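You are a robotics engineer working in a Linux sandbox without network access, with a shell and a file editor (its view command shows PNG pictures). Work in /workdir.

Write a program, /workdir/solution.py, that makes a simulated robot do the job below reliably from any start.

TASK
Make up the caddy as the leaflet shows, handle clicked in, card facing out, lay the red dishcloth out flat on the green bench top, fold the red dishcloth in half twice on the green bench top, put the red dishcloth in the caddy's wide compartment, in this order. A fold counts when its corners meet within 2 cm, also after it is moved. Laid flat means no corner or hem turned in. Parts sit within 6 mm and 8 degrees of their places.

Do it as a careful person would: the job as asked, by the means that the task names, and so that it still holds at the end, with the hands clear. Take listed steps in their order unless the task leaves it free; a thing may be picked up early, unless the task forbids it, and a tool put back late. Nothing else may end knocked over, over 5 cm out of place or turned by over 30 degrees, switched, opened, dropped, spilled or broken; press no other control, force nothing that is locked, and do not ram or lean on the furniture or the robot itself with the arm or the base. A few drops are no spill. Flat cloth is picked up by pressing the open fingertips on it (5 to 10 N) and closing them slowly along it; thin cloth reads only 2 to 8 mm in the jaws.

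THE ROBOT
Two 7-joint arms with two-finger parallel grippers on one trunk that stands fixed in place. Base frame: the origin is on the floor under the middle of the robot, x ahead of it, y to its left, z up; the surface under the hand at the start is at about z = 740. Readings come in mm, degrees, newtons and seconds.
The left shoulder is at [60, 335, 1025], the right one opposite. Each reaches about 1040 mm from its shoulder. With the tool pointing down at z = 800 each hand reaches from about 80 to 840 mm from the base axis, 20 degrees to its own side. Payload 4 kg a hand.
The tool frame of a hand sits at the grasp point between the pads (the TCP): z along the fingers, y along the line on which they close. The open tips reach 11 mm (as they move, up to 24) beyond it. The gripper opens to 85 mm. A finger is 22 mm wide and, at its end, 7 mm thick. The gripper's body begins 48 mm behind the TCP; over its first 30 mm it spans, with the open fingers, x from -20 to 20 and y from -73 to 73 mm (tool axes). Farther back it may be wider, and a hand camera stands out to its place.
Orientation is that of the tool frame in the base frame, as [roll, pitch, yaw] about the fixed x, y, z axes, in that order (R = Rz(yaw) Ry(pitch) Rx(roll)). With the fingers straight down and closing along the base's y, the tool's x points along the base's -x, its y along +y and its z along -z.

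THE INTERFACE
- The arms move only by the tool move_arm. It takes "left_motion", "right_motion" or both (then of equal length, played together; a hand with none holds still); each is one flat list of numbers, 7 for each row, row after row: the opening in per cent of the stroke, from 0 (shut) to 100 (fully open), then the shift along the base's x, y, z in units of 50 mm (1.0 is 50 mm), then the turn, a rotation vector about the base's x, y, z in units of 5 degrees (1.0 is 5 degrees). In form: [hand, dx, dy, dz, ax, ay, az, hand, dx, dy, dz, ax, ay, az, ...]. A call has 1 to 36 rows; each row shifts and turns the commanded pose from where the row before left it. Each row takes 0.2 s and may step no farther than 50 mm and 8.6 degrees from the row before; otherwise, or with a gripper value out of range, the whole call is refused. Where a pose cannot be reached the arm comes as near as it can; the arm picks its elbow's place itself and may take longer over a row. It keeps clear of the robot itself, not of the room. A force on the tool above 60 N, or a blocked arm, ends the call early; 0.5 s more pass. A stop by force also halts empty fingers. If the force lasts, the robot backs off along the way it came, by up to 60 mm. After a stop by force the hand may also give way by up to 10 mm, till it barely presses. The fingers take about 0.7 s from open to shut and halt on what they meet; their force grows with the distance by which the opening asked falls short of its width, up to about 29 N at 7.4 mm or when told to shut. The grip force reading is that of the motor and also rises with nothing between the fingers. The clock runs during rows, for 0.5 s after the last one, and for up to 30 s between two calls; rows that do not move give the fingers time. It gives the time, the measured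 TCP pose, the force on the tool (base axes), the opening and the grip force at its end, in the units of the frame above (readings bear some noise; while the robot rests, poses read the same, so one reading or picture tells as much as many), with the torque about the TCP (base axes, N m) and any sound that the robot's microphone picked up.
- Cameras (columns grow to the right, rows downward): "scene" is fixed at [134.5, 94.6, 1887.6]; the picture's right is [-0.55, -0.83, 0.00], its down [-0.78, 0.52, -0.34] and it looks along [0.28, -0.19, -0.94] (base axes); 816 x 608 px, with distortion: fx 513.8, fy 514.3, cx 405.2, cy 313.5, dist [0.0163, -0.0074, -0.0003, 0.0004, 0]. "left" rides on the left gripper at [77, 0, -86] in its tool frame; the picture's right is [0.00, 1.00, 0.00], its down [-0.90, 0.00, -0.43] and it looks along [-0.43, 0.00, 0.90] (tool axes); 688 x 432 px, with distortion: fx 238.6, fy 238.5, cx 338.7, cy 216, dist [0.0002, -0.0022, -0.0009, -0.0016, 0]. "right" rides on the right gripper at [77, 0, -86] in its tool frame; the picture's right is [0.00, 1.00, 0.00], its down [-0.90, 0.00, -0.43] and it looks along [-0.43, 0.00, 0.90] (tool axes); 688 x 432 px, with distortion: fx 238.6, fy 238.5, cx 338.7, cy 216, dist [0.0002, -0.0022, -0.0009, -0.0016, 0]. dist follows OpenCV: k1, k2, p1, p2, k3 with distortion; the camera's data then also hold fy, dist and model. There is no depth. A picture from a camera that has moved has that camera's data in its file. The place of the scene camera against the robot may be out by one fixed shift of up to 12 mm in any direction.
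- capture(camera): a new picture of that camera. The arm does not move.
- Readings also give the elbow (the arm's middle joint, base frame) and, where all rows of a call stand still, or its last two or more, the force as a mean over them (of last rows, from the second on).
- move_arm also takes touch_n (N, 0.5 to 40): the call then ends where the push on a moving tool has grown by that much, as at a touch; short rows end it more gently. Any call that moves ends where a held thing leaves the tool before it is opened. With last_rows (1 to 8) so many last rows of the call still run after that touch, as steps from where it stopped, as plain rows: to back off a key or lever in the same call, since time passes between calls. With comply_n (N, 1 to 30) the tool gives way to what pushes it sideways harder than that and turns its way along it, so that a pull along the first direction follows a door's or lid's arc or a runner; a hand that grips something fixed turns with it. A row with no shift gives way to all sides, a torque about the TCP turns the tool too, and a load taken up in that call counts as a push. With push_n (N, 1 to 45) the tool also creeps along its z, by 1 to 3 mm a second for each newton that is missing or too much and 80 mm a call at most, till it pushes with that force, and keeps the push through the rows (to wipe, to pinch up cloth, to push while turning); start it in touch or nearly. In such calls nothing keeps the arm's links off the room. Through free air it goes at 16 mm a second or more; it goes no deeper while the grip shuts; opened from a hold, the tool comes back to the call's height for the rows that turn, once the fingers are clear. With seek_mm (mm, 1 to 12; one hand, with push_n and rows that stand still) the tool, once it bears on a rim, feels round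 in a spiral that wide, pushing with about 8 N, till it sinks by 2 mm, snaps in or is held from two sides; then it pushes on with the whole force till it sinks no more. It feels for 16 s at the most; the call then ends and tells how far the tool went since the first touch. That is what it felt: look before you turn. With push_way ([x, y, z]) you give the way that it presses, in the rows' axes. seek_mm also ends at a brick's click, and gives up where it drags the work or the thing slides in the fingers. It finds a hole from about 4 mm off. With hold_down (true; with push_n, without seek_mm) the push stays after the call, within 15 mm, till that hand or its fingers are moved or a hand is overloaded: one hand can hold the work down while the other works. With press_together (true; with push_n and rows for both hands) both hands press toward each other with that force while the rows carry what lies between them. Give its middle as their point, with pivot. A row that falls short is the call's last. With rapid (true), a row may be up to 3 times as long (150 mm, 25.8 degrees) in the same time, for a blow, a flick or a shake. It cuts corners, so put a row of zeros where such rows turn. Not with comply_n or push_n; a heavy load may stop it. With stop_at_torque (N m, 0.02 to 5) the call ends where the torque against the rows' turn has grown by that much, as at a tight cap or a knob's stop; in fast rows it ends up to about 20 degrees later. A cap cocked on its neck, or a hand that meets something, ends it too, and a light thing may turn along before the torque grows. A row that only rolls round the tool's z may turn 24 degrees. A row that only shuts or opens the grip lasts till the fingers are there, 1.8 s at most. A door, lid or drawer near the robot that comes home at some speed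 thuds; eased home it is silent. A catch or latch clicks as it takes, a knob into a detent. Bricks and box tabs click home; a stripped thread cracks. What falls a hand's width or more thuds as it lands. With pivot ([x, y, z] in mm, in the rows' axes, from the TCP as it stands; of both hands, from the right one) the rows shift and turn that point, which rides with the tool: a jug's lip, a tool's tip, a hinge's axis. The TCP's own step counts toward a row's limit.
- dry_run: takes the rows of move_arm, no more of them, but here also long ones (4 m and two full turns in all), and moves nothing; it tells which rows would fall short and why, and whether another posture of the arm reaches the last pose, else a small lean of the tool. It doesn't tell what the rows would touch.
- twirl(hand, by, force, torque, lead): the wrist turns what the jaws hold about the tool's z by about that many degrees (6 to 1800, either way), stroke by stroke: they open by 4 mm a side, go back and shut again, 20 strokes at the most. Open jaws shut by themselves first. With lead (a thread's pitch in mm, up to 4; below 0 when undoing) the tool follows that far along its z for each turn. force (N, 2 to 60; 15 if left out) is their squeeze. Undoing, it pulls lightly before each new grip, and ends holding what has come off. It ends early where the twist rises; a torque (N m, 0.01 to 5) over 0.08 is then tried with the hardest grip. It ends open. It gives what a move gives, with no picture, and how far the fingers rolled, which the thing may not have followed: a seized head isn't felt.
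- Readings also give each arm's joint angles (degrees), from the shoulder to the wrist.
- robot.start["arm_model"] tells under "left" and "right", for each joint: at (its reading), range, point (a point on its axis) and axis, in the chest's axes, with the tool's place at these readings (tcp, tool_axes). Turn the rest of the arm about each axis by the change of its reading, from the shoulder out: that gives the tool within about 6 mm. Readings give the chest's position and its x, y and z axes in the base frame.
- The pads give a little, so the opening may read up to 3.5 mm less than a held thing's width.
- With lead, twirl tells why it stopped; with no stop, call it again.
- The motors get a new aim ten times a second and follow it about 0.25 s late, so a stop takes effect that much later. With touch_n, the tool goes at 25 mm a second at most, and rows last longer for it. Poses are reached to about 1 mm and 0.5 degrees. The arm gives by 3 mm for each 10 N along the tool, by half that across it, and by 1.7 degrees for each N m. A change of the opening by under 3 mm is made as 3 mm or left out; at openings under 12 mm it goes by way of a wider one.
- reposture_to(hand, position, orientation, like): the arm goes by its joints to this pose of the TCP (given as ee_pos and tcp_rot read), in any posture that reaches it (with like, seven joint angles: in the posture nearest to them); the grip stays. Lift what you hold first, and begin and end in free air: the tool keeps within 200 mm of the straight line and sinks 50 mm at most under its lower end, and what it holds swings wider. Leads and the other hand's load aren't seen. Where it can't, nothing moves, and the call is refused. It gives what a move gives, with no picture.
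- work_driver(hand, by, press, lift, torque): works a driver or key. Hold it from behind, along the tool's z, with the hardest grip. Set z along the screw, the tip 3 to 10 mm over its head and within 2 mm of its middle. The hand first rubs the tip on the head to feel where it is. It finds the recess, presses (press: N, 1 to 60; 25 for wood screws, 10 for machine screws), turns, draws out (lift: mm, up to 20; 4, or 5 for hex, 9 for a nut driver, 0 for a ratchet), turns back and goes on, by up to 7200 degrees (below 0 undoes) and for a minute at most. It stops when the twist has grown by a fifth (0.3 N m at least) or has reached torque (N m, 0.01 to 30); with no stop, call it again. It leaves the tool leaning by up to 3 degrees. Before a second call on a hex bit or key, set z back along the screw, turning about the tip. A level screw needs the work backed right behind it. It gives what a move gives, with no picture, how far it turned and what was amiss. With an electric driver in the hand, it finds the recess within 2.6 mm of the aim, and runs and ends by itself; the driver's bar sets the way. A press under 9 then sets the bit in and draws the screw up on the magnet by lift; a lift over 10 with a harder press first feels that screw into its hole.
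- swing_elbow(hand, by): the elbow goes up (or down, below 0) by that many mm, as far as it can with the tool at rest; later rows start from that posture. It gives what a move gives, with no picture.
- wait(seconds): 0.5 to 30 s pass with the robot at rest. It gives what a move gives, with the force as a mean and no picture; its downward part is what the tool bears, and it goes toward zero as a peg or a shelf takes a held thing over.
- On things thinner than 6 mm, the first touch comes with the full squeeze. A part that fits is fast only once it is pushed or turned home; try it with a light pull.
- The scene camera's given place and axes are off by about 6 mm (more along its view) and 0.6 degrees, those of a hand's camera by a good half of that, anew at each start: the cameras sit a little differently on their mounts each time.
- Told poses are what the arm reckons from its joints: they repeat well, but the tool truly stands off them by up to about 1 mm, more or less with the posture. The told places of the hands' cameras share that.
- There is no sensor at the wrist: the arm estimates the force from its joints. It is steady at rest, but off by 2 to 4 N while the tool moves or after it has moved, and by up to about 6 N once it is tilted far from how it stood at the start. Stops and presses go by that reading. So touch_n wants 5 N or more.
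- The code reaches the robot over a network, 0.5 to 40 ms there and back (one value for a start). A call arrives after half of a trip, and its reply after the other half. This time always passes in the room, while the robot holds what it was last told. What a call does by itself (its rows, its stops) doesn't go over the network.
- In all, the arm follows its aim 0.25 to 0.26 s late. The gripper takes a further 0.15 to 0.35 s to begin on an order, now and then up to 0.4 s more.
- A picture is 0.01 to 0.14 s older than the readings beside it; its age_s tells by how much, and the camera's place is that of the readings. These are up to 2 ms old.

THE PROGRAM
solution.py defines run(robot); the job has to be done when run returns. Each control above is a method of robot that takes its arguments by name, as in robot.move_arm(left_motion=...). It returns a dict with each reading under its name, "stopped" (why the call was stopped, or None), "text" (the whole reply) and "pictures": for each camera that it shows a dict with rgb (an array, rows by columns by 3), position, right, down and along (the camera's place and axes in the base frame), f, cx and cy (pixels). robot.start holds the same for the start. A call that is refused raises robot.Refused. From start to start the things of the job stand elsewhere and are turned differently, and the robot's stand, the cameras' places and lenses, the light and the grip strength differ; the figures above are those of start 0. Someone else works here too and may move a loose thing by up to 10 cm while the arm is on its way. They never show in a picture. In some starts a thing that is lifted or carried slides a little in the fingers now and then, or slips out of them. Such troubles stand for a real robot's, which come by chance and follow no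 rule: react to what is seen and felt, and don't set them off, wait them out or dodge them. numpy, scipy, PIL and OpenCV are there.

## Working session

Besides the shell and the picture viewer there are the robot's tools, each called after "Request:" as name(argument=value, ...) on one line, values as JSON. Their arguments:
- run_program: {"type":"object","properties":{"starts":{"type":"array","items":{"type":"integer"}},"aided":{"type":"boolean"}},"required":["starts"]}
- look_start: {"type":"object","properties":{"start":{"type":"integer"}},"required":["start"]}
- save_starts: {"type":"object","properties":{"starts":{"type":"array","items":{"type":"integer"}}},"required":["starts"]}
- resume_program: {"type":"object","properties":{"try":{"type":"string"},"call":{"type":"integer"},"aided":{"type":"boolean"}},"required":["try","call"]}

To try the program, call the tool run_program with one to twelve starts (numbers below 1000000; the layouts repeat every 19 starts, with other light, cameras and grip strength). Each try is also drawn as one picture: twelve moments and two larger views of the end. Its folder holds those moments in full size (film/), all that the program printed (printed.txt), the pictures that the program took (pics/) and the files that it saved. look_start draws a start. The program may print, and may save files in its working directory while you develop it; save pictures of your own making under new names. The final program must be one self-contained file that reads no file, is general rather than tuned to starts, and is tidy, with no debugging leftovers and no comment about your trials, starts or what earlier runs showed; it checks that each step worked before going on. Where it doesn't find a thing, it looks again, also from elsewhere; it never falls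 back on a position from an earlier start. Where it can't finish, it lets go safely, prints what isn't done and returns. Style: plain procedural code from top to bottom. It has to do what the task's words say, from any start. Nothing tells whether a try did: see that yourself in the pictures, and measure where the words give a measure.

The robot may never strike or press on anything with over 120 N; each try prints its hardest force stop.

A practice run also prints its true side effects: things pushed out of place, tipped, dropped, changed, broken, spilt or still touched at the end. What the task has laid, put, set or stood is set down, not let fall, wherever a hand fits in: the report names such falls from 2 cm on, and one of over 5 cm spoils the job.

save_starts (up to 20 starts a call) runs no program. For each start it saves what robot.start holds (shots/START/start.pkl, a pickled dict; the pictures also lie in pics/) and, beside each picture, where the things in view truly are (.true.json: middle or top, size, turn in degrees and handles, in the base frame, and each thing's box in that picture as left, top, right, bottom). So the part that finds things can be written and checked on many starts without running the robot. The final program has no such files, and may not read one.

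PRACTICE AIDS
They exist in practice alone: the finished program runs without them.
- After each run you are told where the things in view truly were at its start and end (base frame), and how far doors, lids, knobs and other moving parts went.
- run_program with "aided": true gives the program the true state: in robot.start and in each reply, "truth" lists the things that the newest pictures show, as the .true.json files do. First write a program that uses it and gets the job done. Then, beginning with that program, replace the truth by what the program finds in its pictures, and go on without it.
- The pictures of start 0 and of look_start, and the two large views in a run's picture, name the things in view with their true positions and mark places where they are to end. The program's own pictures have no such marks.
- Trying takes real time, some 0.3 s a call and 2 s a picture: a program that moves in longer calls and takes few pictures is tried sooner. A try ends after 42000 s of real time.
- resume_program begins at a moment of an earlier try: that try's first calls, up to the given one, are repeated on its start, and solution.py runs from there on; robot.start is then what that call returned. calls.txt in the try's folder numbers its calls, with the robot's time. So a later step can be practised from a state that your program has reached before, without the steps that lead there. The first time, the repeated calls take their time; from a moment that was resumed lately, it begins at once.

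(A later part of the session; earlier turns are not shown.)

```bash
cd /workdir
for s in 19 20 21 22 25 27 28; do echo "== $s"; tail -9 runs/038_start$s/log.txt | sed 's/array//g; s/  */ /g' | cut -c1-230; done
```

```text
== 19
[4 18.1] spot insert [442.9 285.2 -4.5] 0.98 [ 6.9 0.2 -0.5]
[6 23.8] spot caddy [ 425.4 -222.7 -129.3] 0.52 [ 5.1 3.2 -0.3]
[8 26.1] spot caddy [ 426.4 -222.1 -129.2] 0.50 [ 6.1 3.8 -0.2]
[10 28.5] spot caddy [ 423.7 -220.9 -129.5] 0.45 [ 3.4 5. -0.5]
[12 31.3] spot caddy [ 425. -224.4 -129.5] 0.26 [ 4.8 1.5 -0.5]
[16 39.2] Stopped, as the caddy is not to be seen. Not done: making up the caddy; laying the dishcloth out flat; folding it twice; putting it in the caddy.
[16 39.2] PARTS {'insert': (([-407. , -309.3, 125. ]), 0, [746.0, 796.0]), 'handle': (([-443.4, -256.4, 125. ]), 0, [746.0, 876.0]), 'brush': (([-290.5, -351.4, 35. ]), 0, [746.0, 834.0]), 'tub': (([-350.3, -392.1, 35. ]), 0, [746
== 20
[138 229.6] grip card 0.0 [ 1.4 0. 20.4 -0.1 -0.2 -0. ]
[142 233.5] spot card [262.7 320.3 -89.7] 1.00 [0.7 1.3 0.3]
[145 237.5] grip card 0.0 [ 1.3 0.1 21.1 -0.1 -0.3 -0. ]
[149 241.1] spot card [262.4 320.3 -89.8] 1.00 [0.4 1.3 0.2]
[152 245.1] grip card 0.0 [ 1.4 -0.1 22.7 0.2 0.3 0.1]
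[156 248.8] spot card [262.4 320.3 -89.7] 1.00 [0.4 1.3 0.3]
[159 253.1] grip card 0.0 [ 1.1 0.1 21. -0.1 -0.4 -0. ]
[165 264.2] Stopped, as the card does not go into its place. Not done: making up the caddy; laying the dishcloth out flat; folding it twice; putting it in the caddy.
[165 264.2] PARTS {'insert': (([-109. , 1.8, -1. ]), 0, [744.0, 794.0]), 'handle': (([-58. , -0.2, 0. ]), 0, [744.0, 874.0]), 'brush': (([-113. , 64.8, -1. ]), 0, [744.0, 832.0]), 'tub': (([-115. , 1.8, -1. ]), 0, [744.0, 844.0]),
== 21
[440 836.5] see: area 0.29 whole ['2:145/f6', '1:196/f6', '2:7/f10', '0:128/f6'] open 0.28
[442 840.2] spot caddy [ 351. -222.6 -180.1] 0.85 [-87. 1.2 -0.1]
[444 841.6] spot caddy [ 425.7 -222.6 -180. ] 0.64 [-12.3 1.1 0. ]
[446 843.1] spot caddy [ 349.9 -222.2 -180.2] 0.48 [-88.1 1.5 -0.2]
[448 845.7] spot caddy [ 437.5 -223.2 -179.9] 0.84 [-0.5 0.6 0.1]
[450 848.4] spot caddy [ 351.1 -223. -179.9] 0.79 [-86.9 0.8 0.1]
[452 849.9] spot caddy [ 425. -222.8 -180. ] 0.65 [-13. 0.9 0. ]
[456 857.8] Stopped, as the caddy is not to be seen. Not done: putting it in the caddy.
[456 857.8] PARTS {'insert': (([-108. , -1.7, 0. ]), 0, [744.0, 794.0]), 'handle': (([-58. , -0.7, 0. ]), 0, [744.0, 874.0]), 'brush': (([-116. , 63.3, 0. ]), 0, [744.0, 832.0]), 'tub': (([-114. , -0.7, 1. ]), 0, [744.0, 844.0]), 
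== 22
[191 351.3] heap [317. -75.] [524. 160.]
[193 355.2] spot caddy [ 455.6 -228.8 0.6] 0.40 [82.6 -1. 0.6]
[195 356.8] spot caddy [ 371.4 -230.3 0.3] 0.87 [-1.6 -2.5 0.3]
[197 358.6] spot caddy [ 451.9 -228.6 0.7] 0.58 [78.9 -0.8 0.7]
[199 360.0] spot caddy [ 388.9 -230.2 0.4] 0.64 [15.9 -2.5 0.4]
[201 361.5] spot caddy [ 447.9 -228.9 0.6] 0.57 [74.9 -1.2 0.6]
[203 362.9] spot caddy [ 390.4 -230.5 0.4] 0.64 [17.4 -2.8 0.4]
[207 372.5] Stopped, as the caddy is not to be seen. Not done: making up the caddy; laying the dishcloth out flat; folding it twice; putting it in the caddy.
[207 372.5] PARTS {'insert': (([-109. , 2.7, 0. ]), 0, [744.0, 794.0]), 'handle': (([-58. , -0.3, 0. ]), 0, [744.0, 874.0]), 'brush': (([-116. , 65.8, -5. ]), 0, [744.0, 832.0]), 'tub': (([-116. , 0.7, -8. ]), 0, [744.0, 844.0]), 
== 25
[175 314.8] grip card 0.8 [-0.4 -0.2 -0.8 0.1 0. 0.4]
[179 321.3] spot caddy [ 371.2 -200.9 -90. ] 0.44 [3.5 0.1 0. ]
[181 323.0] spot caddy [ 366.6 -200.9 -89.9] 0.88 [-1.1 0.1 0.1]
[183 324.8] spot caddy [ 371.1 -201. -90. ] 0.44 [3.4 0. 0. ]
[185 327.2] spot caddy [ 368.4 -283.9 -89. ] 0.68 [ 0.7 -82.9 1. ]
[187 330.0] spot caddy [ 338. -201.5 -89.7] 0.49 [-29.8 -0.5 0.3]
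[189 332.4] spot caddy [ 367.2 -201.5 -90. ] 1.00 [-0.5 -0.5 -0. ]
[196 352.9] Stopped, as the caddy is not to be seen. Not done: making up the caddy; laying the dishcloth out flat; folding it twice; putting it in the caddy.
[196 352.9] PARTS {'insert': (([-108. , 1.2, 0. ]), 0, [744.0, 794.0]), 'handle': (([-58. , 0.2, 0. ]), 0, [744.0, 874.0]), 'brush': (([-115. , 64.2, -6. ]), 0, [744.0, 832.0]), 'tub': (([-114. , 2.2, -8. ]), 0, [744.0, 844.0]), '
== 27
[67 124.9] grip insert 49.9 [-0.1 0.1 -0.1 -0.3 -0.1 0.1]
[71 131.1] spot caddy [ 494.8 -178.8 -90.3] 0.94 [23.6 0.2 -0.3]
[73 132.3] spot caddy [ 463.7 -178.7 -90.3] 0.56 [-7.6 0.3 -0.3]
[75 133.6] spot caddy [ 494.7 -178.8 -90.3] 0.93 [23.5 0.2 -0.3]
[77 134.8] spot caddy [ 463.6 -178.8 -90.3] 0.56 [-7.6 0.2 -0.3]
[79 136.1] spot caddy [ 494.4 -179. -90.3] 0.90 [23.2 0. -0.3]
[81 137.3] spot caddy [ 464.2 -178.7 -90.2] 0.56 [-7.1 0.3 -0.2]
[88 155.6] Stopped, as the caddy is not to be seen. Not done: making up the caddy; laying the dishcloth out flat; folding it twice; putting it in the caddy.
[88 155.6] PARTS {'insert': (([ -3. , -43.2, 90. ]), 4, [744.0, 807.0]), 'handle': (([-640. , 130.8, 93. ]), 0, [746.0, 876.0]), 'brush': (([-560. , -30.2, 3. ]), 0, [746.0, 834.0]), 'tub': (([-631. , -34.2, 3. ]), 0, [746.0, 846.
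== 28
[158 290.6] SLIPPED [317.8 60.8 959.1 217. -6.1 -1.4] (([-206.9, 341.8, 54. ]), 130, [480.0, 548.0])
[161 294.4] spot pad [380.2 44.3 -95.5] 0.38 [ 267.2 -121.7 164.5]
[163 296.1] spot pad [425.7 55.3 -69.5] 0.50 [ 312.7 -110.7 -169.5]
[165 298.5] spot pad [ 268.8 -103.9 -180.7] 0.80 [ 155.8 -269.9 79.3]
[167 301.3] spot pad [ 250.8 -129.8 -180.5] 0.42 [ 137.8 -295.8 79.5]
[169 303.8] spot pad [ 227.7 -149.9 -270. ] 0.42 [ 114.7 -315.9 -10. ]
[171 307.5] spot pad [ 334.8 -130.4 -180.3] 0.40 [ 221.8 -296.4 79.7]
[175 317.6] Stopped, as the pad is not to be seen. Not done: making up the caddy; laying the dishcloth out flat; folding it twice; putting it in the caddy.
[175 317.6] PARTS {'insert': (([-110.9, 1.4, 0. ]), 0, [744.0, 794.0]), 'handle': (([-57.9, -0.7, 1. ]), 0, [744.0, 874.0]), 'brush': (([-115. , 64.3, -1. ]), 0, [744.0, 832.0]), 'tub': (([-116.9, 1.3, -4. ]), 0, [744.0, 844.0]), 
```

```bash
cd /workdir; for s in 21 23 24 26 29 30; do echo "== $s"; grep -A1 -E "FOLDED|FLAT" runs/038_start$s/log.txt | grep -v "^--" | sed 's/array//g; s/  */ /g' | awk '/FOLDED|FLAT/{printf "%s ", substr($0,1,42); next}{sub(/^\[[^]]*\] cloth/,""); print}' ; grep -E "SETBACK|STOP|Stopped|Done" runs/038_start$s/log.txt | cut -c1-130; done
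```

```text
== 21
[383 717.5] FLAT  326,-147,1 620,-145,1 624,148,1 333,143,1 d [294, 293, 291, 290, 419, 406] open 0.98
[398 747.4] FOLDED [153.3 303.4] 1.0602853  335,-151,3 342,-148,1 336,149,1 334,141,1 d [7, 297, 8, 292, 300, 289] open 0.51
[413 783.0] FOLDED [161. 160.] 1.138026159  356,-23,1 353,-19,3 328,-9,1 345,-13,2 d [5, 27, 17, 14, 31, 10] open 0.28
[434 825.0] FOLDED [163.5 158.3] 1.1351724  356,-23,1 353,-19,3 328,-9,1 345,-13,2 d [5, 27, 17, 14, 31, 10] open 0.28
[434 825.0] SETBACK the dishcloth's corners do not meet
[456 857.8] Stopped, as the caddy is not to be seen. Not done: putting it in the caddy.
== 23
[224 420.6] FLAT  274,-151,2 568,-144,2 571,147,1 277,147,1 d [294, 291, 294, 298, 420, 411] open 1.0
[239 451.1] FOLDED [154. 303.] 1.065707491  333,-151,3 337,-148,1 335,150,1 334,146,2 d [5, 298, 4, 297, 301, 294] open 0.52
[407 822.8] FLAT  281,148,3 282,-134,18 572,-141,4 572,148,3 d [282, 290, 289, 291, 410, 404] open 0.97
[422 852.7] FOLDED [154.2 301.2] 1.0652080  337,145,5 338,-136,19 336,-149,3 337,147,1 d [281, 20, 296, 4, 294, 283] open 0.51
[559 1160.7] FLAT  274,-146,1 282,140,1 573,146,3 568,-145,1 d [286, 291, 291, 294, 417, 403] open 1.0
[574 1189.9] FOLDED [153. 305.] 1.06668252  332,-149,2 341,135,3 341,151,1 336,-146,1 d [284, 16, 297, 5, 300, 281] open 0.51
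[241 451.1] SETBACK the arms do not reach the dishcloth's middle line
[301 581.1] SETBACK the left arm did not get where it was sent
[424 852.7] SETBACK the arms do not reach the dishcloth's middle line
[576 1189.9] SETBACK the arms do not reach the dishcloth's middle line
[782 1638.3] Stopped, as the dishcloth does not come to lie flat. Not done: laying the dishcloth out flat; folding it twice; putti
== 24
[256 493.9] FLAT  230,-147,1 510,-137,6 522,142,1 230,145,1 d [280, 279, 292, 292, 410, 397] open 0.96
[271 524.2] FOLDED [154.3 303.8] 1.0574078  336,-151,2 340,-144,1 339,148,1 334,146,1 d [8, 292, 5, 297, 299, 290] open 0.5
[384 773.6] FLAT  277,146,5 570,145,1 571,-147,1 280,-148,2 d [293, 292, 291, 294, 415, 412] open 0.99
[399 803.9] FOLDED [146.4 311.2] 0.9973127  347,156,5 337,144,1 340,-151,1 341,-139,5 d [16, 295, 12, 295, 307, 283] open 0.47
[578 1195.6] FLAT  570,-145,1 573,141,6 279,145,6 278,-142,1 d [286, 294, 287, 292, 410, 408] open 0.98
[593 1227.2] FOLDED [153.9 305.3] 1.065778  339,-149,1 339,147,1 342,150,7 332,-141,1 d [296, 7, 291, 10, 299, 288] open 0.5
[670 1393.2] FLAT  570,163,1 288,146,20 281,-132,5 573,-128,1 d [283, 278, 292, 291, 412, 395] open 0.97
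[685 1423.0] FOLDED [153.6 306.1] 1.062972  346,152,8 344,135,21 335,-147,6 335,-142,1 d [21, 282, 7, 294, 299, 277] open 0.51
[205 381.4] SETBACK the left hand lost its hold
[282 544.2] SETBACK the left arm did not get where it was sent
[399 803.9] SETBACK the dishcloth's corners do not meet
[595 1227.2] SETBACK the arms do not reach the dishcloth's middle line
[696 1445.3] SETBACK the left arm did not get where it was sent
[731 1524.5] SETBACK the arms do not reach that part of the dishcloth
[750 1565.8] SETBACK the arms do not reach that part of the dishcloth
[889 1883.4] Stopped, as the dishcloth does not come to lie flat. Not done: laying the dishcloth out flat; folding it twice; putti
== 26
[313 605.1] FLAT  231,144,1 233,-147,2 525,-143,5 521,148,1 d [291, 292, 291, 290, 410, 412] open 0.99
[328 635.1] FOLDED [153.7 304. ] 1.0632104  337,148,3 338,-148,4 342,-149,1 339,147,1 d [296, 5, 296, 3, 297, 295] open 0.5
[465 924.6] FLAT  276,-144,1 283,148,4 574,146,2 568,-140,10 d [292, 291, 286, 292, 415, 405] open 0.98
[480 954.3] FOLDED [154. 304.] 1.068109393  335,-150,2 338,142,5 339,148,1 338,-146,1 d [292, 7, 294, 5, 298, 288] open 0.5
[619 1253.4] FLAT  294,174,1 267,-119,1 557,-145,3 584,135,1 d [294, 291, 281, 292, 413, 406] open 0.97
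[634 1282.7] FOLDED [156.2 305. ] 1.076646  336,149,2 334,-146,1 338,-149,1 341,146,1 d [295, 5, 295, 5, 298, 292] open 0.51
[773 1587.7] FLAT  569,-149,1 571,141,2 278,145,7 277,-144,1 d [290, 293, 289, 292, 413, 409] open 0.98
[788 1617.2] FOLDED [152.3 305. ] 1.061593  340,-151,1 342,146,2 338,148,6 333,-142,1 d [297, 6, 290, 11, 299, 288] open 0.5
[987 2054.7] FLAT  278,148,3 279,-144,1 568,-146,4 570,141,13 d [292, 289, 287, 292, 412, 407] open 0.98
[1002 2085.3] FOLDED [154.6 307.1] 1.08002  337,149,4 334,-142,1 339,-151,2 338,145,2 d [291, 10, 296, 4, 300, 287] open 0.5
[339 656.7] SETBACK the left arm did not get where it was sent
[357 691.8] STOP stopped in row 11 (left hand): the force on the tool passed its limit at 63 N (the readings are from after the
[357 695.7] SETBACK the right arm did not get where it was sent
[482 954.3] SETBACK the arms do not reach the dishcloth's middle line
[578 1160.9] STOP stopped in row 3 (right hand): the held thing left the tool; the commanded pose is now the measured one
[596 1202.9] STOP stopped in row 3 (right hand): the held thing left the tool; the commanded pose is now the measured one
[636 1282.7] SETBACK the arms do not reach the dishcloth's middle line
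[799 1639.1] SETBACK the left arm did not get where it was sent
[816 1676.6] SETBACK the arms do not reach that part of the dishcloth
[965 2003.7] STOP stopped in row 3 (right hand): the held thing left the tool; the commanded pose is now the measured one
[983 2044.2] STOP stopped in row 3 (right hand): the held thing left the tool; the commanded pose is now the measured one
[1013 2106.0] SETBACK the left arm did not get where it was sent
[1020 2122.7] Stopped, as the dishcloth does not stay folded. Not done: folding it twice; putting it in the caddy.
== 29
[305 585.7] FLAT  327,-147,1 621,-146,2 623,146,1 329,147,1 d [294, 292, 294, 294, 416, 413] open 0.99
[320 615.0] FOLDED [155. 303.5] 1.06777645  334,-152,3 339,-152,1 338,146,3 335,142,3 d [5, 298, 5, 294, 298, 294] open 0.52
[335 650.3] FOLDED [156. 157.] 1.126040428  355,-24,1 355,-21,3 337,-15,3 344,-17,5 d [3, 18, 7, 13, 20, 11] open 0.27
[352 689.4] FOLDED [157. 157.2] 1.13236623  355,-24,1 355,-21,3 337,-15,3 344,-17,5 d [3, 18, 7, 13, 20, 11] open 0.27
[367 722.1] FOLDED [156. 161.2] 1.12204518  318,-304,5 316,-301,7 299,-292,8 301,-289,10 d [4, 19, 4, 23, 22, 19] open 0.28
[367 722.1] Done: the caddy is made up and the folded dishcloth lies in its wide compartment.
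== 30
[262 511.3] FLAT  571,147,3 283,145,1 274,-149,1 568,-147,1 d [288, 294, 294, 294, 419, 408] open 0.99
[277 544.5] FOLDED [155.1 304. ] 1.0732699  335,150,1 338,146,3 333,-150,3 339,-148,1 d [5, 296, 6, 298, 300, 294] open 0.51
[372 762.4] FLAT  276,147,4 277,-147,4 572,-149,1 567,132,12 d [294, 295, 281, 291, 418, 402] open 0.99
[387 793.3] FOLDED [156.4 304.2] 1.0788347  334,148,10 333,-146,5 337,-152,1 336,144,1 d [294, 8, 296, 10, 300, 290] open 0.52
[465 962.7] FLAT  276,150,1 569,139,1 570,-141,1 280,-141,1 d [293, 280, 290, 291, 413, 402] open 0.98
[480 994.2] FOLDED [153. 305.] 1.064447086  334,147,2 338,145,1 343,-152,1 339,-144,1 d [4, 297, 8, 291, 299, 289] open 0.51
[539 1124.0] FLAT  569,145,3 276,145,2 274,-151,1 558,-143,13 d [293, 296, 284, 288, 417, 403] open 1.0
[554 1155.3] FOLDED [155. 305.2] 1.0844708  339,151,1 335,149,4 336,-148,7 345,-145,1 d [5, 297, 11, 296, 299, 294] open 0.51
[698 1474.8] FLAT  276,-149,1 568,-144,4 570,147,1 285,140,12 d [292, 291, 285, 289, 417, 401] open 0.99
[713 1507.1] FOLDED [155. 306.] 1.07583828  336,-151,3 338,-149,1 337,149,1 343,138,14 d [3, 298, 18, 289, 300, 287] open 0.51
[130 245.8] STOP stopped in row 16 (left hand): the held thing left the tool; the commanded pose is now the measured one
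[279 544.5] SETBACK the arms do not reach the dishcloth's middle line
[316 627.4] STOP stopped in row 3 (left hand): the held thing left the tool; the commanded pose is now the measured one
[389 793.3] SETBACK the arms do not reach the dishcloth's middle line
[482 994.2] SETBACK the arms do not reach the dishcloth's middle line
[556 1155.3] SETBACK the arms do not reach the dishcloth's middle line
[715 1507.1] SETBACK the arms do not reach the dishcloth's middle line
[723 1523.7] Stopped, as the dishcloth does not stay folded. Not done: folding it twice; putting it in the caddy.
```

```bash
cd /workdir; wc -l src/*.py
```

```text
   61 src/a_head.py
  246 src/b_motion.py
   53 src/c_camera.py
  192 src/d_see_parts.py
  227 src/e_assembly.py
  225 src/f_see_cloth.py
  436 src/g_cloth.py
 1440 total
```

```bash
cd /workdir; cat src/a_head.py src/b_motion.py src/c_camera.py
```

```text
import cv2
import numpy as np
from scipy.ndimage import gaussian_filter
from scipy.optimize import least_squares
from scipy.spatial.transform import Rotation

HANDS = ("left", "right")
SHOULDER = {"left": np.array([60.0, 335.0, 1025.0]), "right": np.array([60.0, -335.0, 1025.0])}
SIDE_OF = {"left": 1, "right": -1}
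EASY_JOINTS = [0, 22, 0, 86, 0, 72, 0]
CAMERA_IN_TOOL = np.array([77.0, 0.0, -86.0])
SIGHT_IN_TOOL = np.array([-0.15, 0.0, 1.0])
FINGER_ROW = 245
BENCH_Z = 740.0
TRAY_Z = 746.0
CADDY_Z = 744.0
CLEAR_Z = 885.0
AHEAD, LEFTWARD = np.eye(2)
TIP = 24.0
SIDE = 290.0
STRIPE = 11.0
CHECK = SIDE / 6 - STRIPE
ROUNDS = 16
STEPS = ("making up the caddy", "laying the dishcloth out flat", "folding it twice", "putting it in the caddy")

COLOURS = {"teal": (-1.15, 0.5, 0.5), "white": (0, 0, 1), "pale": (-0.6, 0, 1.3), "wood": (1, 0, -1.5), "green": (-0.8, 1, -0.2)}
HOLE_X = -6.3
HOLES = {"brush": (64, 23.2), "tub": (0, 25.4), "bottle": (-64, 22.4)}

# The parts in the leaflet's order: place on the tray (from the insert), place in the caddy (foot above its floor),
# fingertips on the part, turn and lean of the tool against the part, width in the jaws, depth of the seat.
PARTS = {
    "insert": dict(tray=(0, 0, 0), home=(-109, 0, 0), tips=(29, 0, 33), turn=180, lean=15, width=50, depth=36),
    "handle": dict(tray=(65, 0, 0), home=(-58.4, 0, 0), tips=(0, 0, 104), turn=270, lean=0, width=6, depth=36),
    "brush": dict(tray=(-100, -72, -90), home=(HOLE_X, 64, 0), tips=(0, 0, 60), turn=180, lean=0, width=31, depth=30),
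    "tub": dict(tray=(-100, 0, -90), home=(HOLE_X, 0, 0), tips=(0, 0, 72), turn=180, lean=0, width=47, depth=30),
    "bottle": dict(tray=(-100, 72, -90), home=(HOLE_X, -64, 0), tips=(0, 0, 109), turn=180, lean=0, width=24, depth=30),
    "card": dict(tray=(-168, 50, -90), home=(50, -108.3, 8), tips=(0, 0, 40), turn=180, lean=0, width=1, depth=28),
    "pad": dict(tray=(-168, -62, -90), home=(50, 120, 8), tips=(0, 0, 36), turn=270, lean=0, width=62, depth=24),
}
# How each thing is looked at: the point aimed at, the tool's turn against the thing, and the tool's height.
VIEWS = {"caddy": ((0, 0), 270, 960), "insert": ((-60, 0), 180, 960), "handle": ((55, 0), 180, 960),
         "brush": ((-40, 0), 180, 930), "tub": ((-35, 0), 180, 930), "bottle": ((-30, 0), 180, 940),
         "card": ((0, 70), 180, 930), "pad": ((0, 0), 270, 900)}
# Where the caddy is held to slide it, empty and made up: the point, the tool's height, the width in the jaws.
BY_CHANNEL = ((-58.4, 0), 780, 15)
BY_POCKET = ((50, 121), 768, 72)

state = {}


class Trouble(Exception):
    """A step that cannot be completed."""


class Setback(Trouble):
    """A step that went wrong and may be begun anew."""


class Slipped(Setback):
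    """A held thing has left the fingers."""


# ---------------------------------------------------------------- geometry

def unit(v):
    v = np.asarray(v, float)
    return v / max(np.linalg.norm(v), 1e-9)


def heading(angle):
    return np.array([np.cos(np.radians(angle)), np.sin(np.radians(angle))])


def left_of(way):
    return np.array([-way[1], way[0]])


def angle_of(v):
    return float(np.degrees(np.arctan2(v[1], v[0])))


def wrap(angle, period=360.0):
    return (angle + period / 2) % period - period / 2


def turn_matrix(vector):
    return Rotation.from_rotvec(vector, degrees=True).as_matrix()


def pose(xy, z, yaw, lean=(0.0, 0.0)):
    """A tool pose: place, yaw, and the lean of the fingers towards x and y in degrees."""
    return np.array([xy[0], xy[1], z, yaw, lean[0], lean[1]], float)


def tool_axes(p):
    return turn_matrix([p[5], -p[4], 0]) @ turn_matrix([0, 0, p[3]]) @ np.diag([-1.0, 1.0, -1.0])


def shifted(p, dxy=(0.0, 0.0), dz=0.0):
    return p + np.array([dxy[0], dxy[1], dz, 0, 0, 0])


def at_height(p, z):
    return shifted(p, dz=z - p[2])


# ---------------------------------------------------------------- arms

def other(hand):
    return "right" if hand == "left" else "left"


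def note(reply):
    """Keeps a reply's readings and follows each tool's yaw without wrapping it."""
    state["reply"] = reply
    state["clicked"] = state.get("clicked") or "snap" in reply["text"] or "click" in reply["text"]
    for hand in HANDS:
        axes = Rotation.from_euler("xyz", reply[hand + "_tcp_rot"], degrees=True).as_matrix()
        lean = unit(axes[:2, 2]) * np.degrees(np.arccos(np.clip(-axes[2, 2], -1, 1)))
        upright = turn_matrix([-lean[1], lean[0], 0]) @ axes
        place = np.array(reply[hand + "_ee_pos"], float)
        expected = easy_yaw(hand, place) - SIDE_OF[hand] * reply[hand + "_joint angles"][6]
        yaw = expected + wrap(angle_of(-upright[:2, 0]) - expected)
        state[hand] = pose(place, place[2], yaw, lean)
    return reply


def here(hand):
    return state[hand].copy()


def width(hand):
    return state["reply"][hand + "_width"]


def force(hand):
    return np.array(state["reply"][hand + "_wrist_force"], float)


def row(hand, start, end, opening=None):
    turn = Rotation.from_matrix(tool_axes(end) @ tool_axes(start).T).as_rotvec(degrees=True)
    opening = state["opening"][hand] if opening is None else opening
    return [min(100.0, opening / 0.85), *((end - start)[:3] / 50), *(turn / 5)]


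def play(rows, **options):
    """Plays rows for one or both hands, up to the first stop."""
    count = len(next(iter(rows.values())))
    calls = -(-count // 36)
    for part in np.array_split(np.arange(count), calls):
        motion = {hand + "_motion": [float(v) for i in part for v in rows[hand][i]] for hand in rows}
        reply = note(state["robot"].move_arm(**motion, **options))
        if reply["stopped"]:
            break
    return reply


def steps_along(paths, stride, turn):
    """The hands' poses, in step, through equally long lists of poses, at most so many mm and degrees apart."""
    steps = {hand: [here(hand)] for hand in paths}
    for leg in zip(*paths.values()):
        ways = [end - steps[hand][-1] for hand, end in zip(paths, leg)]
        count = max(max(np.linalg.norm(w[:3]) / stride, np.linalg.norm(w[3:]) / turn) for w in ways)
        for hand, end in zip(paths, leg):
            steps[hand] += list(np.linspace(steps[hand][-1], end, max(1, int(np.ceil(count))) + 1)[1:])
    return steps


def can_follow(paths):
    """Whether the arms could go through these poses, by a dry run."""
    steps = steps_along(paths, 400, 60)
    motion = {h + "_motion": [float(v) for a, b in zip(s, s[1:]) for v in row(h, a, b)] for h, s in steps.items()}
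    text = state["robot"].dry_run(**motion)["text"]
    if "every row is in reach" not in text: print("dry", text[:300])  #D
    return "every row is in reach" in text


def move_both(paths, speed=220.0, turn=40.0, **options):
    """Moves the hands through equally long lists of poses, in step, at mm/s and degrees/s."""
    steps = steps_along(paths, speed / 5, turn / 5)
    while True:
        reply = play({h: [row(h, a, b) for a, b in zip(s, s[1:])] for h, s in steps.items()}, **options)
        check_holds()
        if "left the tool" not in (reply["stopped"] or ""):
            break
        done = int(np.argmin(sum(np.linalg.norm(np.array(s[1:]) - here(h), axis=1) for h, s in steps.items())))
        steps = {h: [here(h)] + s[min(done + 2, len(s) - 1):] for h, s in steps.items()}
    if not options:
        for hand in paths:
            if np.linalg.norm((here(hand) - steps[hand][-1])[:3]) > 12:
                raise Setback(f"the {hand} arm did not get where it was sent")
    return reply


def check_holds():
    """Raises Slipped if a hand that should hold something has shut on nothing."""
    for hand, least in list(state["holds"].items()):
        if width(hand) < least:
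            del state["holds"][hand]
            raise Slipped(f"the {hand} hand lost its hold")


def move(hand, *poses, **options):
    return move_both({hand: poses}, **options)


def set_opening(hand, opening):
    """The opening that the hand's next rows ask for."""
    state["opening"][hand] = opening


def grip(hands, opening, step=85.0, **options):
    """Brings the fingers to an opening, by at least the step in each row."""
    hands = [hands] if isinstance(hands, str) else hands
    count = max(1, int(min(abs(state["opening"][h] - opening) for h in hands) / step))
    plan = {}
    for hand in hands:
        openings = np.linspace(state["opening"][hand], opening, count + 1)[1:]
        plan[hand] = [row(hand, here(hand), here(hand), w) for w in openings]
        set_opening(hand, opening)
        state["holds"].pop(hand, None)
    return play(plan, **options)


def easy_yaw(hand, xy):
    """The yaw at which the last joint is in the middle of its range."""
    return angle_of(np.asarray(xy[:2]) - SHOULDER[hand][:2]) + 180


def twist_of(hand, p):
    """By how much a pose turns the last joint beyond its comfortable range."""
    return max(0, abs(p[3] - easy_yaw(hand, p)) - 158)


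def nearest_yaw(hand, xy, yaw, period=180.0, near=None):
    """Of the yaws that differ by the period, the comfortable one nearest to the present one."""
    near = here(hand)[3] if near is None else near
    return min((yaw + period * k for k in range(-8, 9)), key=lambda y: abs(y - near) + 100 * twist_of(hand, pose(xy, 0, y)))


def wrist_of(hand, p):
    """The way from shoulder to wrist; the arm is straight when it is 735 mm long."""
    return p[:3] - 310 * tool_axes(p)[:, 2] - SHOULDER[hand]


def stretch_of(hand, p):
    return np.linalg.norm(wrist_of(hand, p))


def within_reach(hand, p):
    """The pose, leaned so that the arm is neither stretched straight nor has its upper part upright."""
    away = unit(p[:2] - SHOULDER[hand][:2])
    p = p.copy()
    for _ in range(45):
        wrist = wrist_of(hand, p)
        length = np.linalg.norm(wrist)
        if length > 690:
            p[4:] += away
        elif np.arcsin(wrist[2] / length) + np.arccos((78645 + length ** 2) / (842 * length)) > np.radians(85):
            p[4] -= 1
        else:
            break
    return p


def travel(hand, *poses, speed=240.0):
    """Moves a hand through free air, leaning it on the way wherever the arm needs that."""
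    path = [here(hand), *poses]
    steps = []
    for start, end in zip(path, path[1:]):
        count = int(max(np.linalg.norm((end - start)[:3]) / (speed / 5 - 4), np.linalg.norm((end - start)[3:]) / 8)) + 1
        steps += [within_reach(hand, p) for p in np.linspace(start, end, count + 1)[1:]]
    move(hand, *steps, speed=speed, turn=42)


def go_to(hand, p, z=930.0):
    """Goes up to a height at least, across, and down to a pose."""
    z = max(z, p[2], here(hand)[2])
    travel(hand, at_height(here(hand), z), at_height(p, z), p)


def rest_pose(hand):
    place = SHOULDER[hand][:2] + [360, 200 * SIDE_OF[hand]]
    return pose(place, 1000, easy_yaw(hand, place))


def rest(hand):
    """Takes a hand out to its own side, unless it is there."""
    if np.linalg.norm((here(hand) - rest_pose(hand))[:3]) > 20:
        go_to(hand, rest_pose(hand))


def withdraw(hand):
    """Takes an empty hand to its rest from wherever it has stopped, by its joints if it must."""
    try:
        travel(hand, shifted(here(hand), dz=60), at_height(shifted(here(hand), 90 * SIDE_OF[hand] * LEFTWARD), max(here(hand)[2], 950)))
        rest(hand)
    except Setback:
        ready_arm(hand)


def ready_arm(hand):
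    """Brings an arm to an easy posture, with the elbow up and the last joint centred."""
    p = pose(SHOULDER[hand][:2] + [450, 0], 1020, 180)
    turn = Rotation.from_matrix(tool_axes(p)).as_euler("xyz", degrees=True)
    note(state["robot"].reposture_to(hand=hand, position=p[:3].tolist(), orientation=turn.tolist(), like=EASY_JOINTS))


# ---------------------------------------------------------------- cameras

def take(camera):
    """A new picture, with the camera's place and axes corrected for how it sits on its mount."""
    picture = dict(state["robot"].capture(camera=camera)["pictures"][camera])
    picture["position"] = np.asarray(picture["position"], float)
    picture["axes"] = np.stack([picture[k] for k in ("right", "down", "along")], 1)
    picture["free rows"] = FINGER_ROW - 35 * (camera in state["holds"])
    return remounted(picture, state["mount"][camera])


def remounted(picture, mount):
    """The picture with its camera shifted and turned in its own axes."""
    axes = picture["axes"]
    return {**picture, "position": picture["position"] + axes @ mount[:3], "axes": axes @ turn_matrix(mount[3:])}


def project(picture, points):
    """Pixels of points in the base frame; what lies behind the camera falls far outside."""
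    local = (np.asarray(points, float) - picture["position"]) @ picture["axes"]
    depth = np.maximum(local[..., 2], 1e-3)
    x, y = np.clip(local[..., 0] / depth, -3, 3), np.clip(local[..., 1] / depth, -3, 3)
    k1, k2, p1, p2, k3 = picture["dist"]
    r2 = np.minimum(x * x + y * y, 4.0)
    gain = 1 + r2 * (k1 + r2 * (k2 + r2 * k3))
    u = picture["cx"] + picture["f"] * (x * gain + 2 * p1 * x * y + p2 * (r2 + 2 * x * x))
    v = picture["cy"] + picture["fy"] * (y * gain + p1 * (r2 + 2 * y * y) + 2 * p2 * x * y)
    return np.stack([u, v], -1)


def plan_view(picture, image, middle, half, z, step=1.0, unseen=0.0):
    """An image laid onto a level plane; rows run along y and columns along x."""
    ticks = np.arange(-half, half + step / 2, step)
    x, y = np.meshgrid(middle[0] + ticks, middle[1] + ticks)
    uv = project(picture, np.stack([x, y, np.full_like(x, z)], -1)).astype(np.float32)
    return cv2.remap(image, uv[..., 0], uv[..., 1], cv2.INTER_LINEAR, borderValue=unseen)


def view_pose(hand, target, z, yaw):
    """The pose at a height from which a point shows amid the part of the picture that the fingers leave free."""
    p = pose(target, z, nearest_yaw(hand, target, yaw, 360))
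    for _ in range(6):
        p = within_reach(hand, pose(p, z, p[3]))
        camera, sight = p[:3] + tool_axes(p) @ CAMERA_IN_TOOL, tool_axes(p) @ SIGHT_IN_TOOL
        p[:2] += (target - camera - sight * (target[2] - camera[2]) / sight[2])[:2]
    return p


def look(hand, target, z, yaw):
    go_to(hand, view_pose(hand, np.asarray(target, float), z, yaw))
    return take(hand)
```

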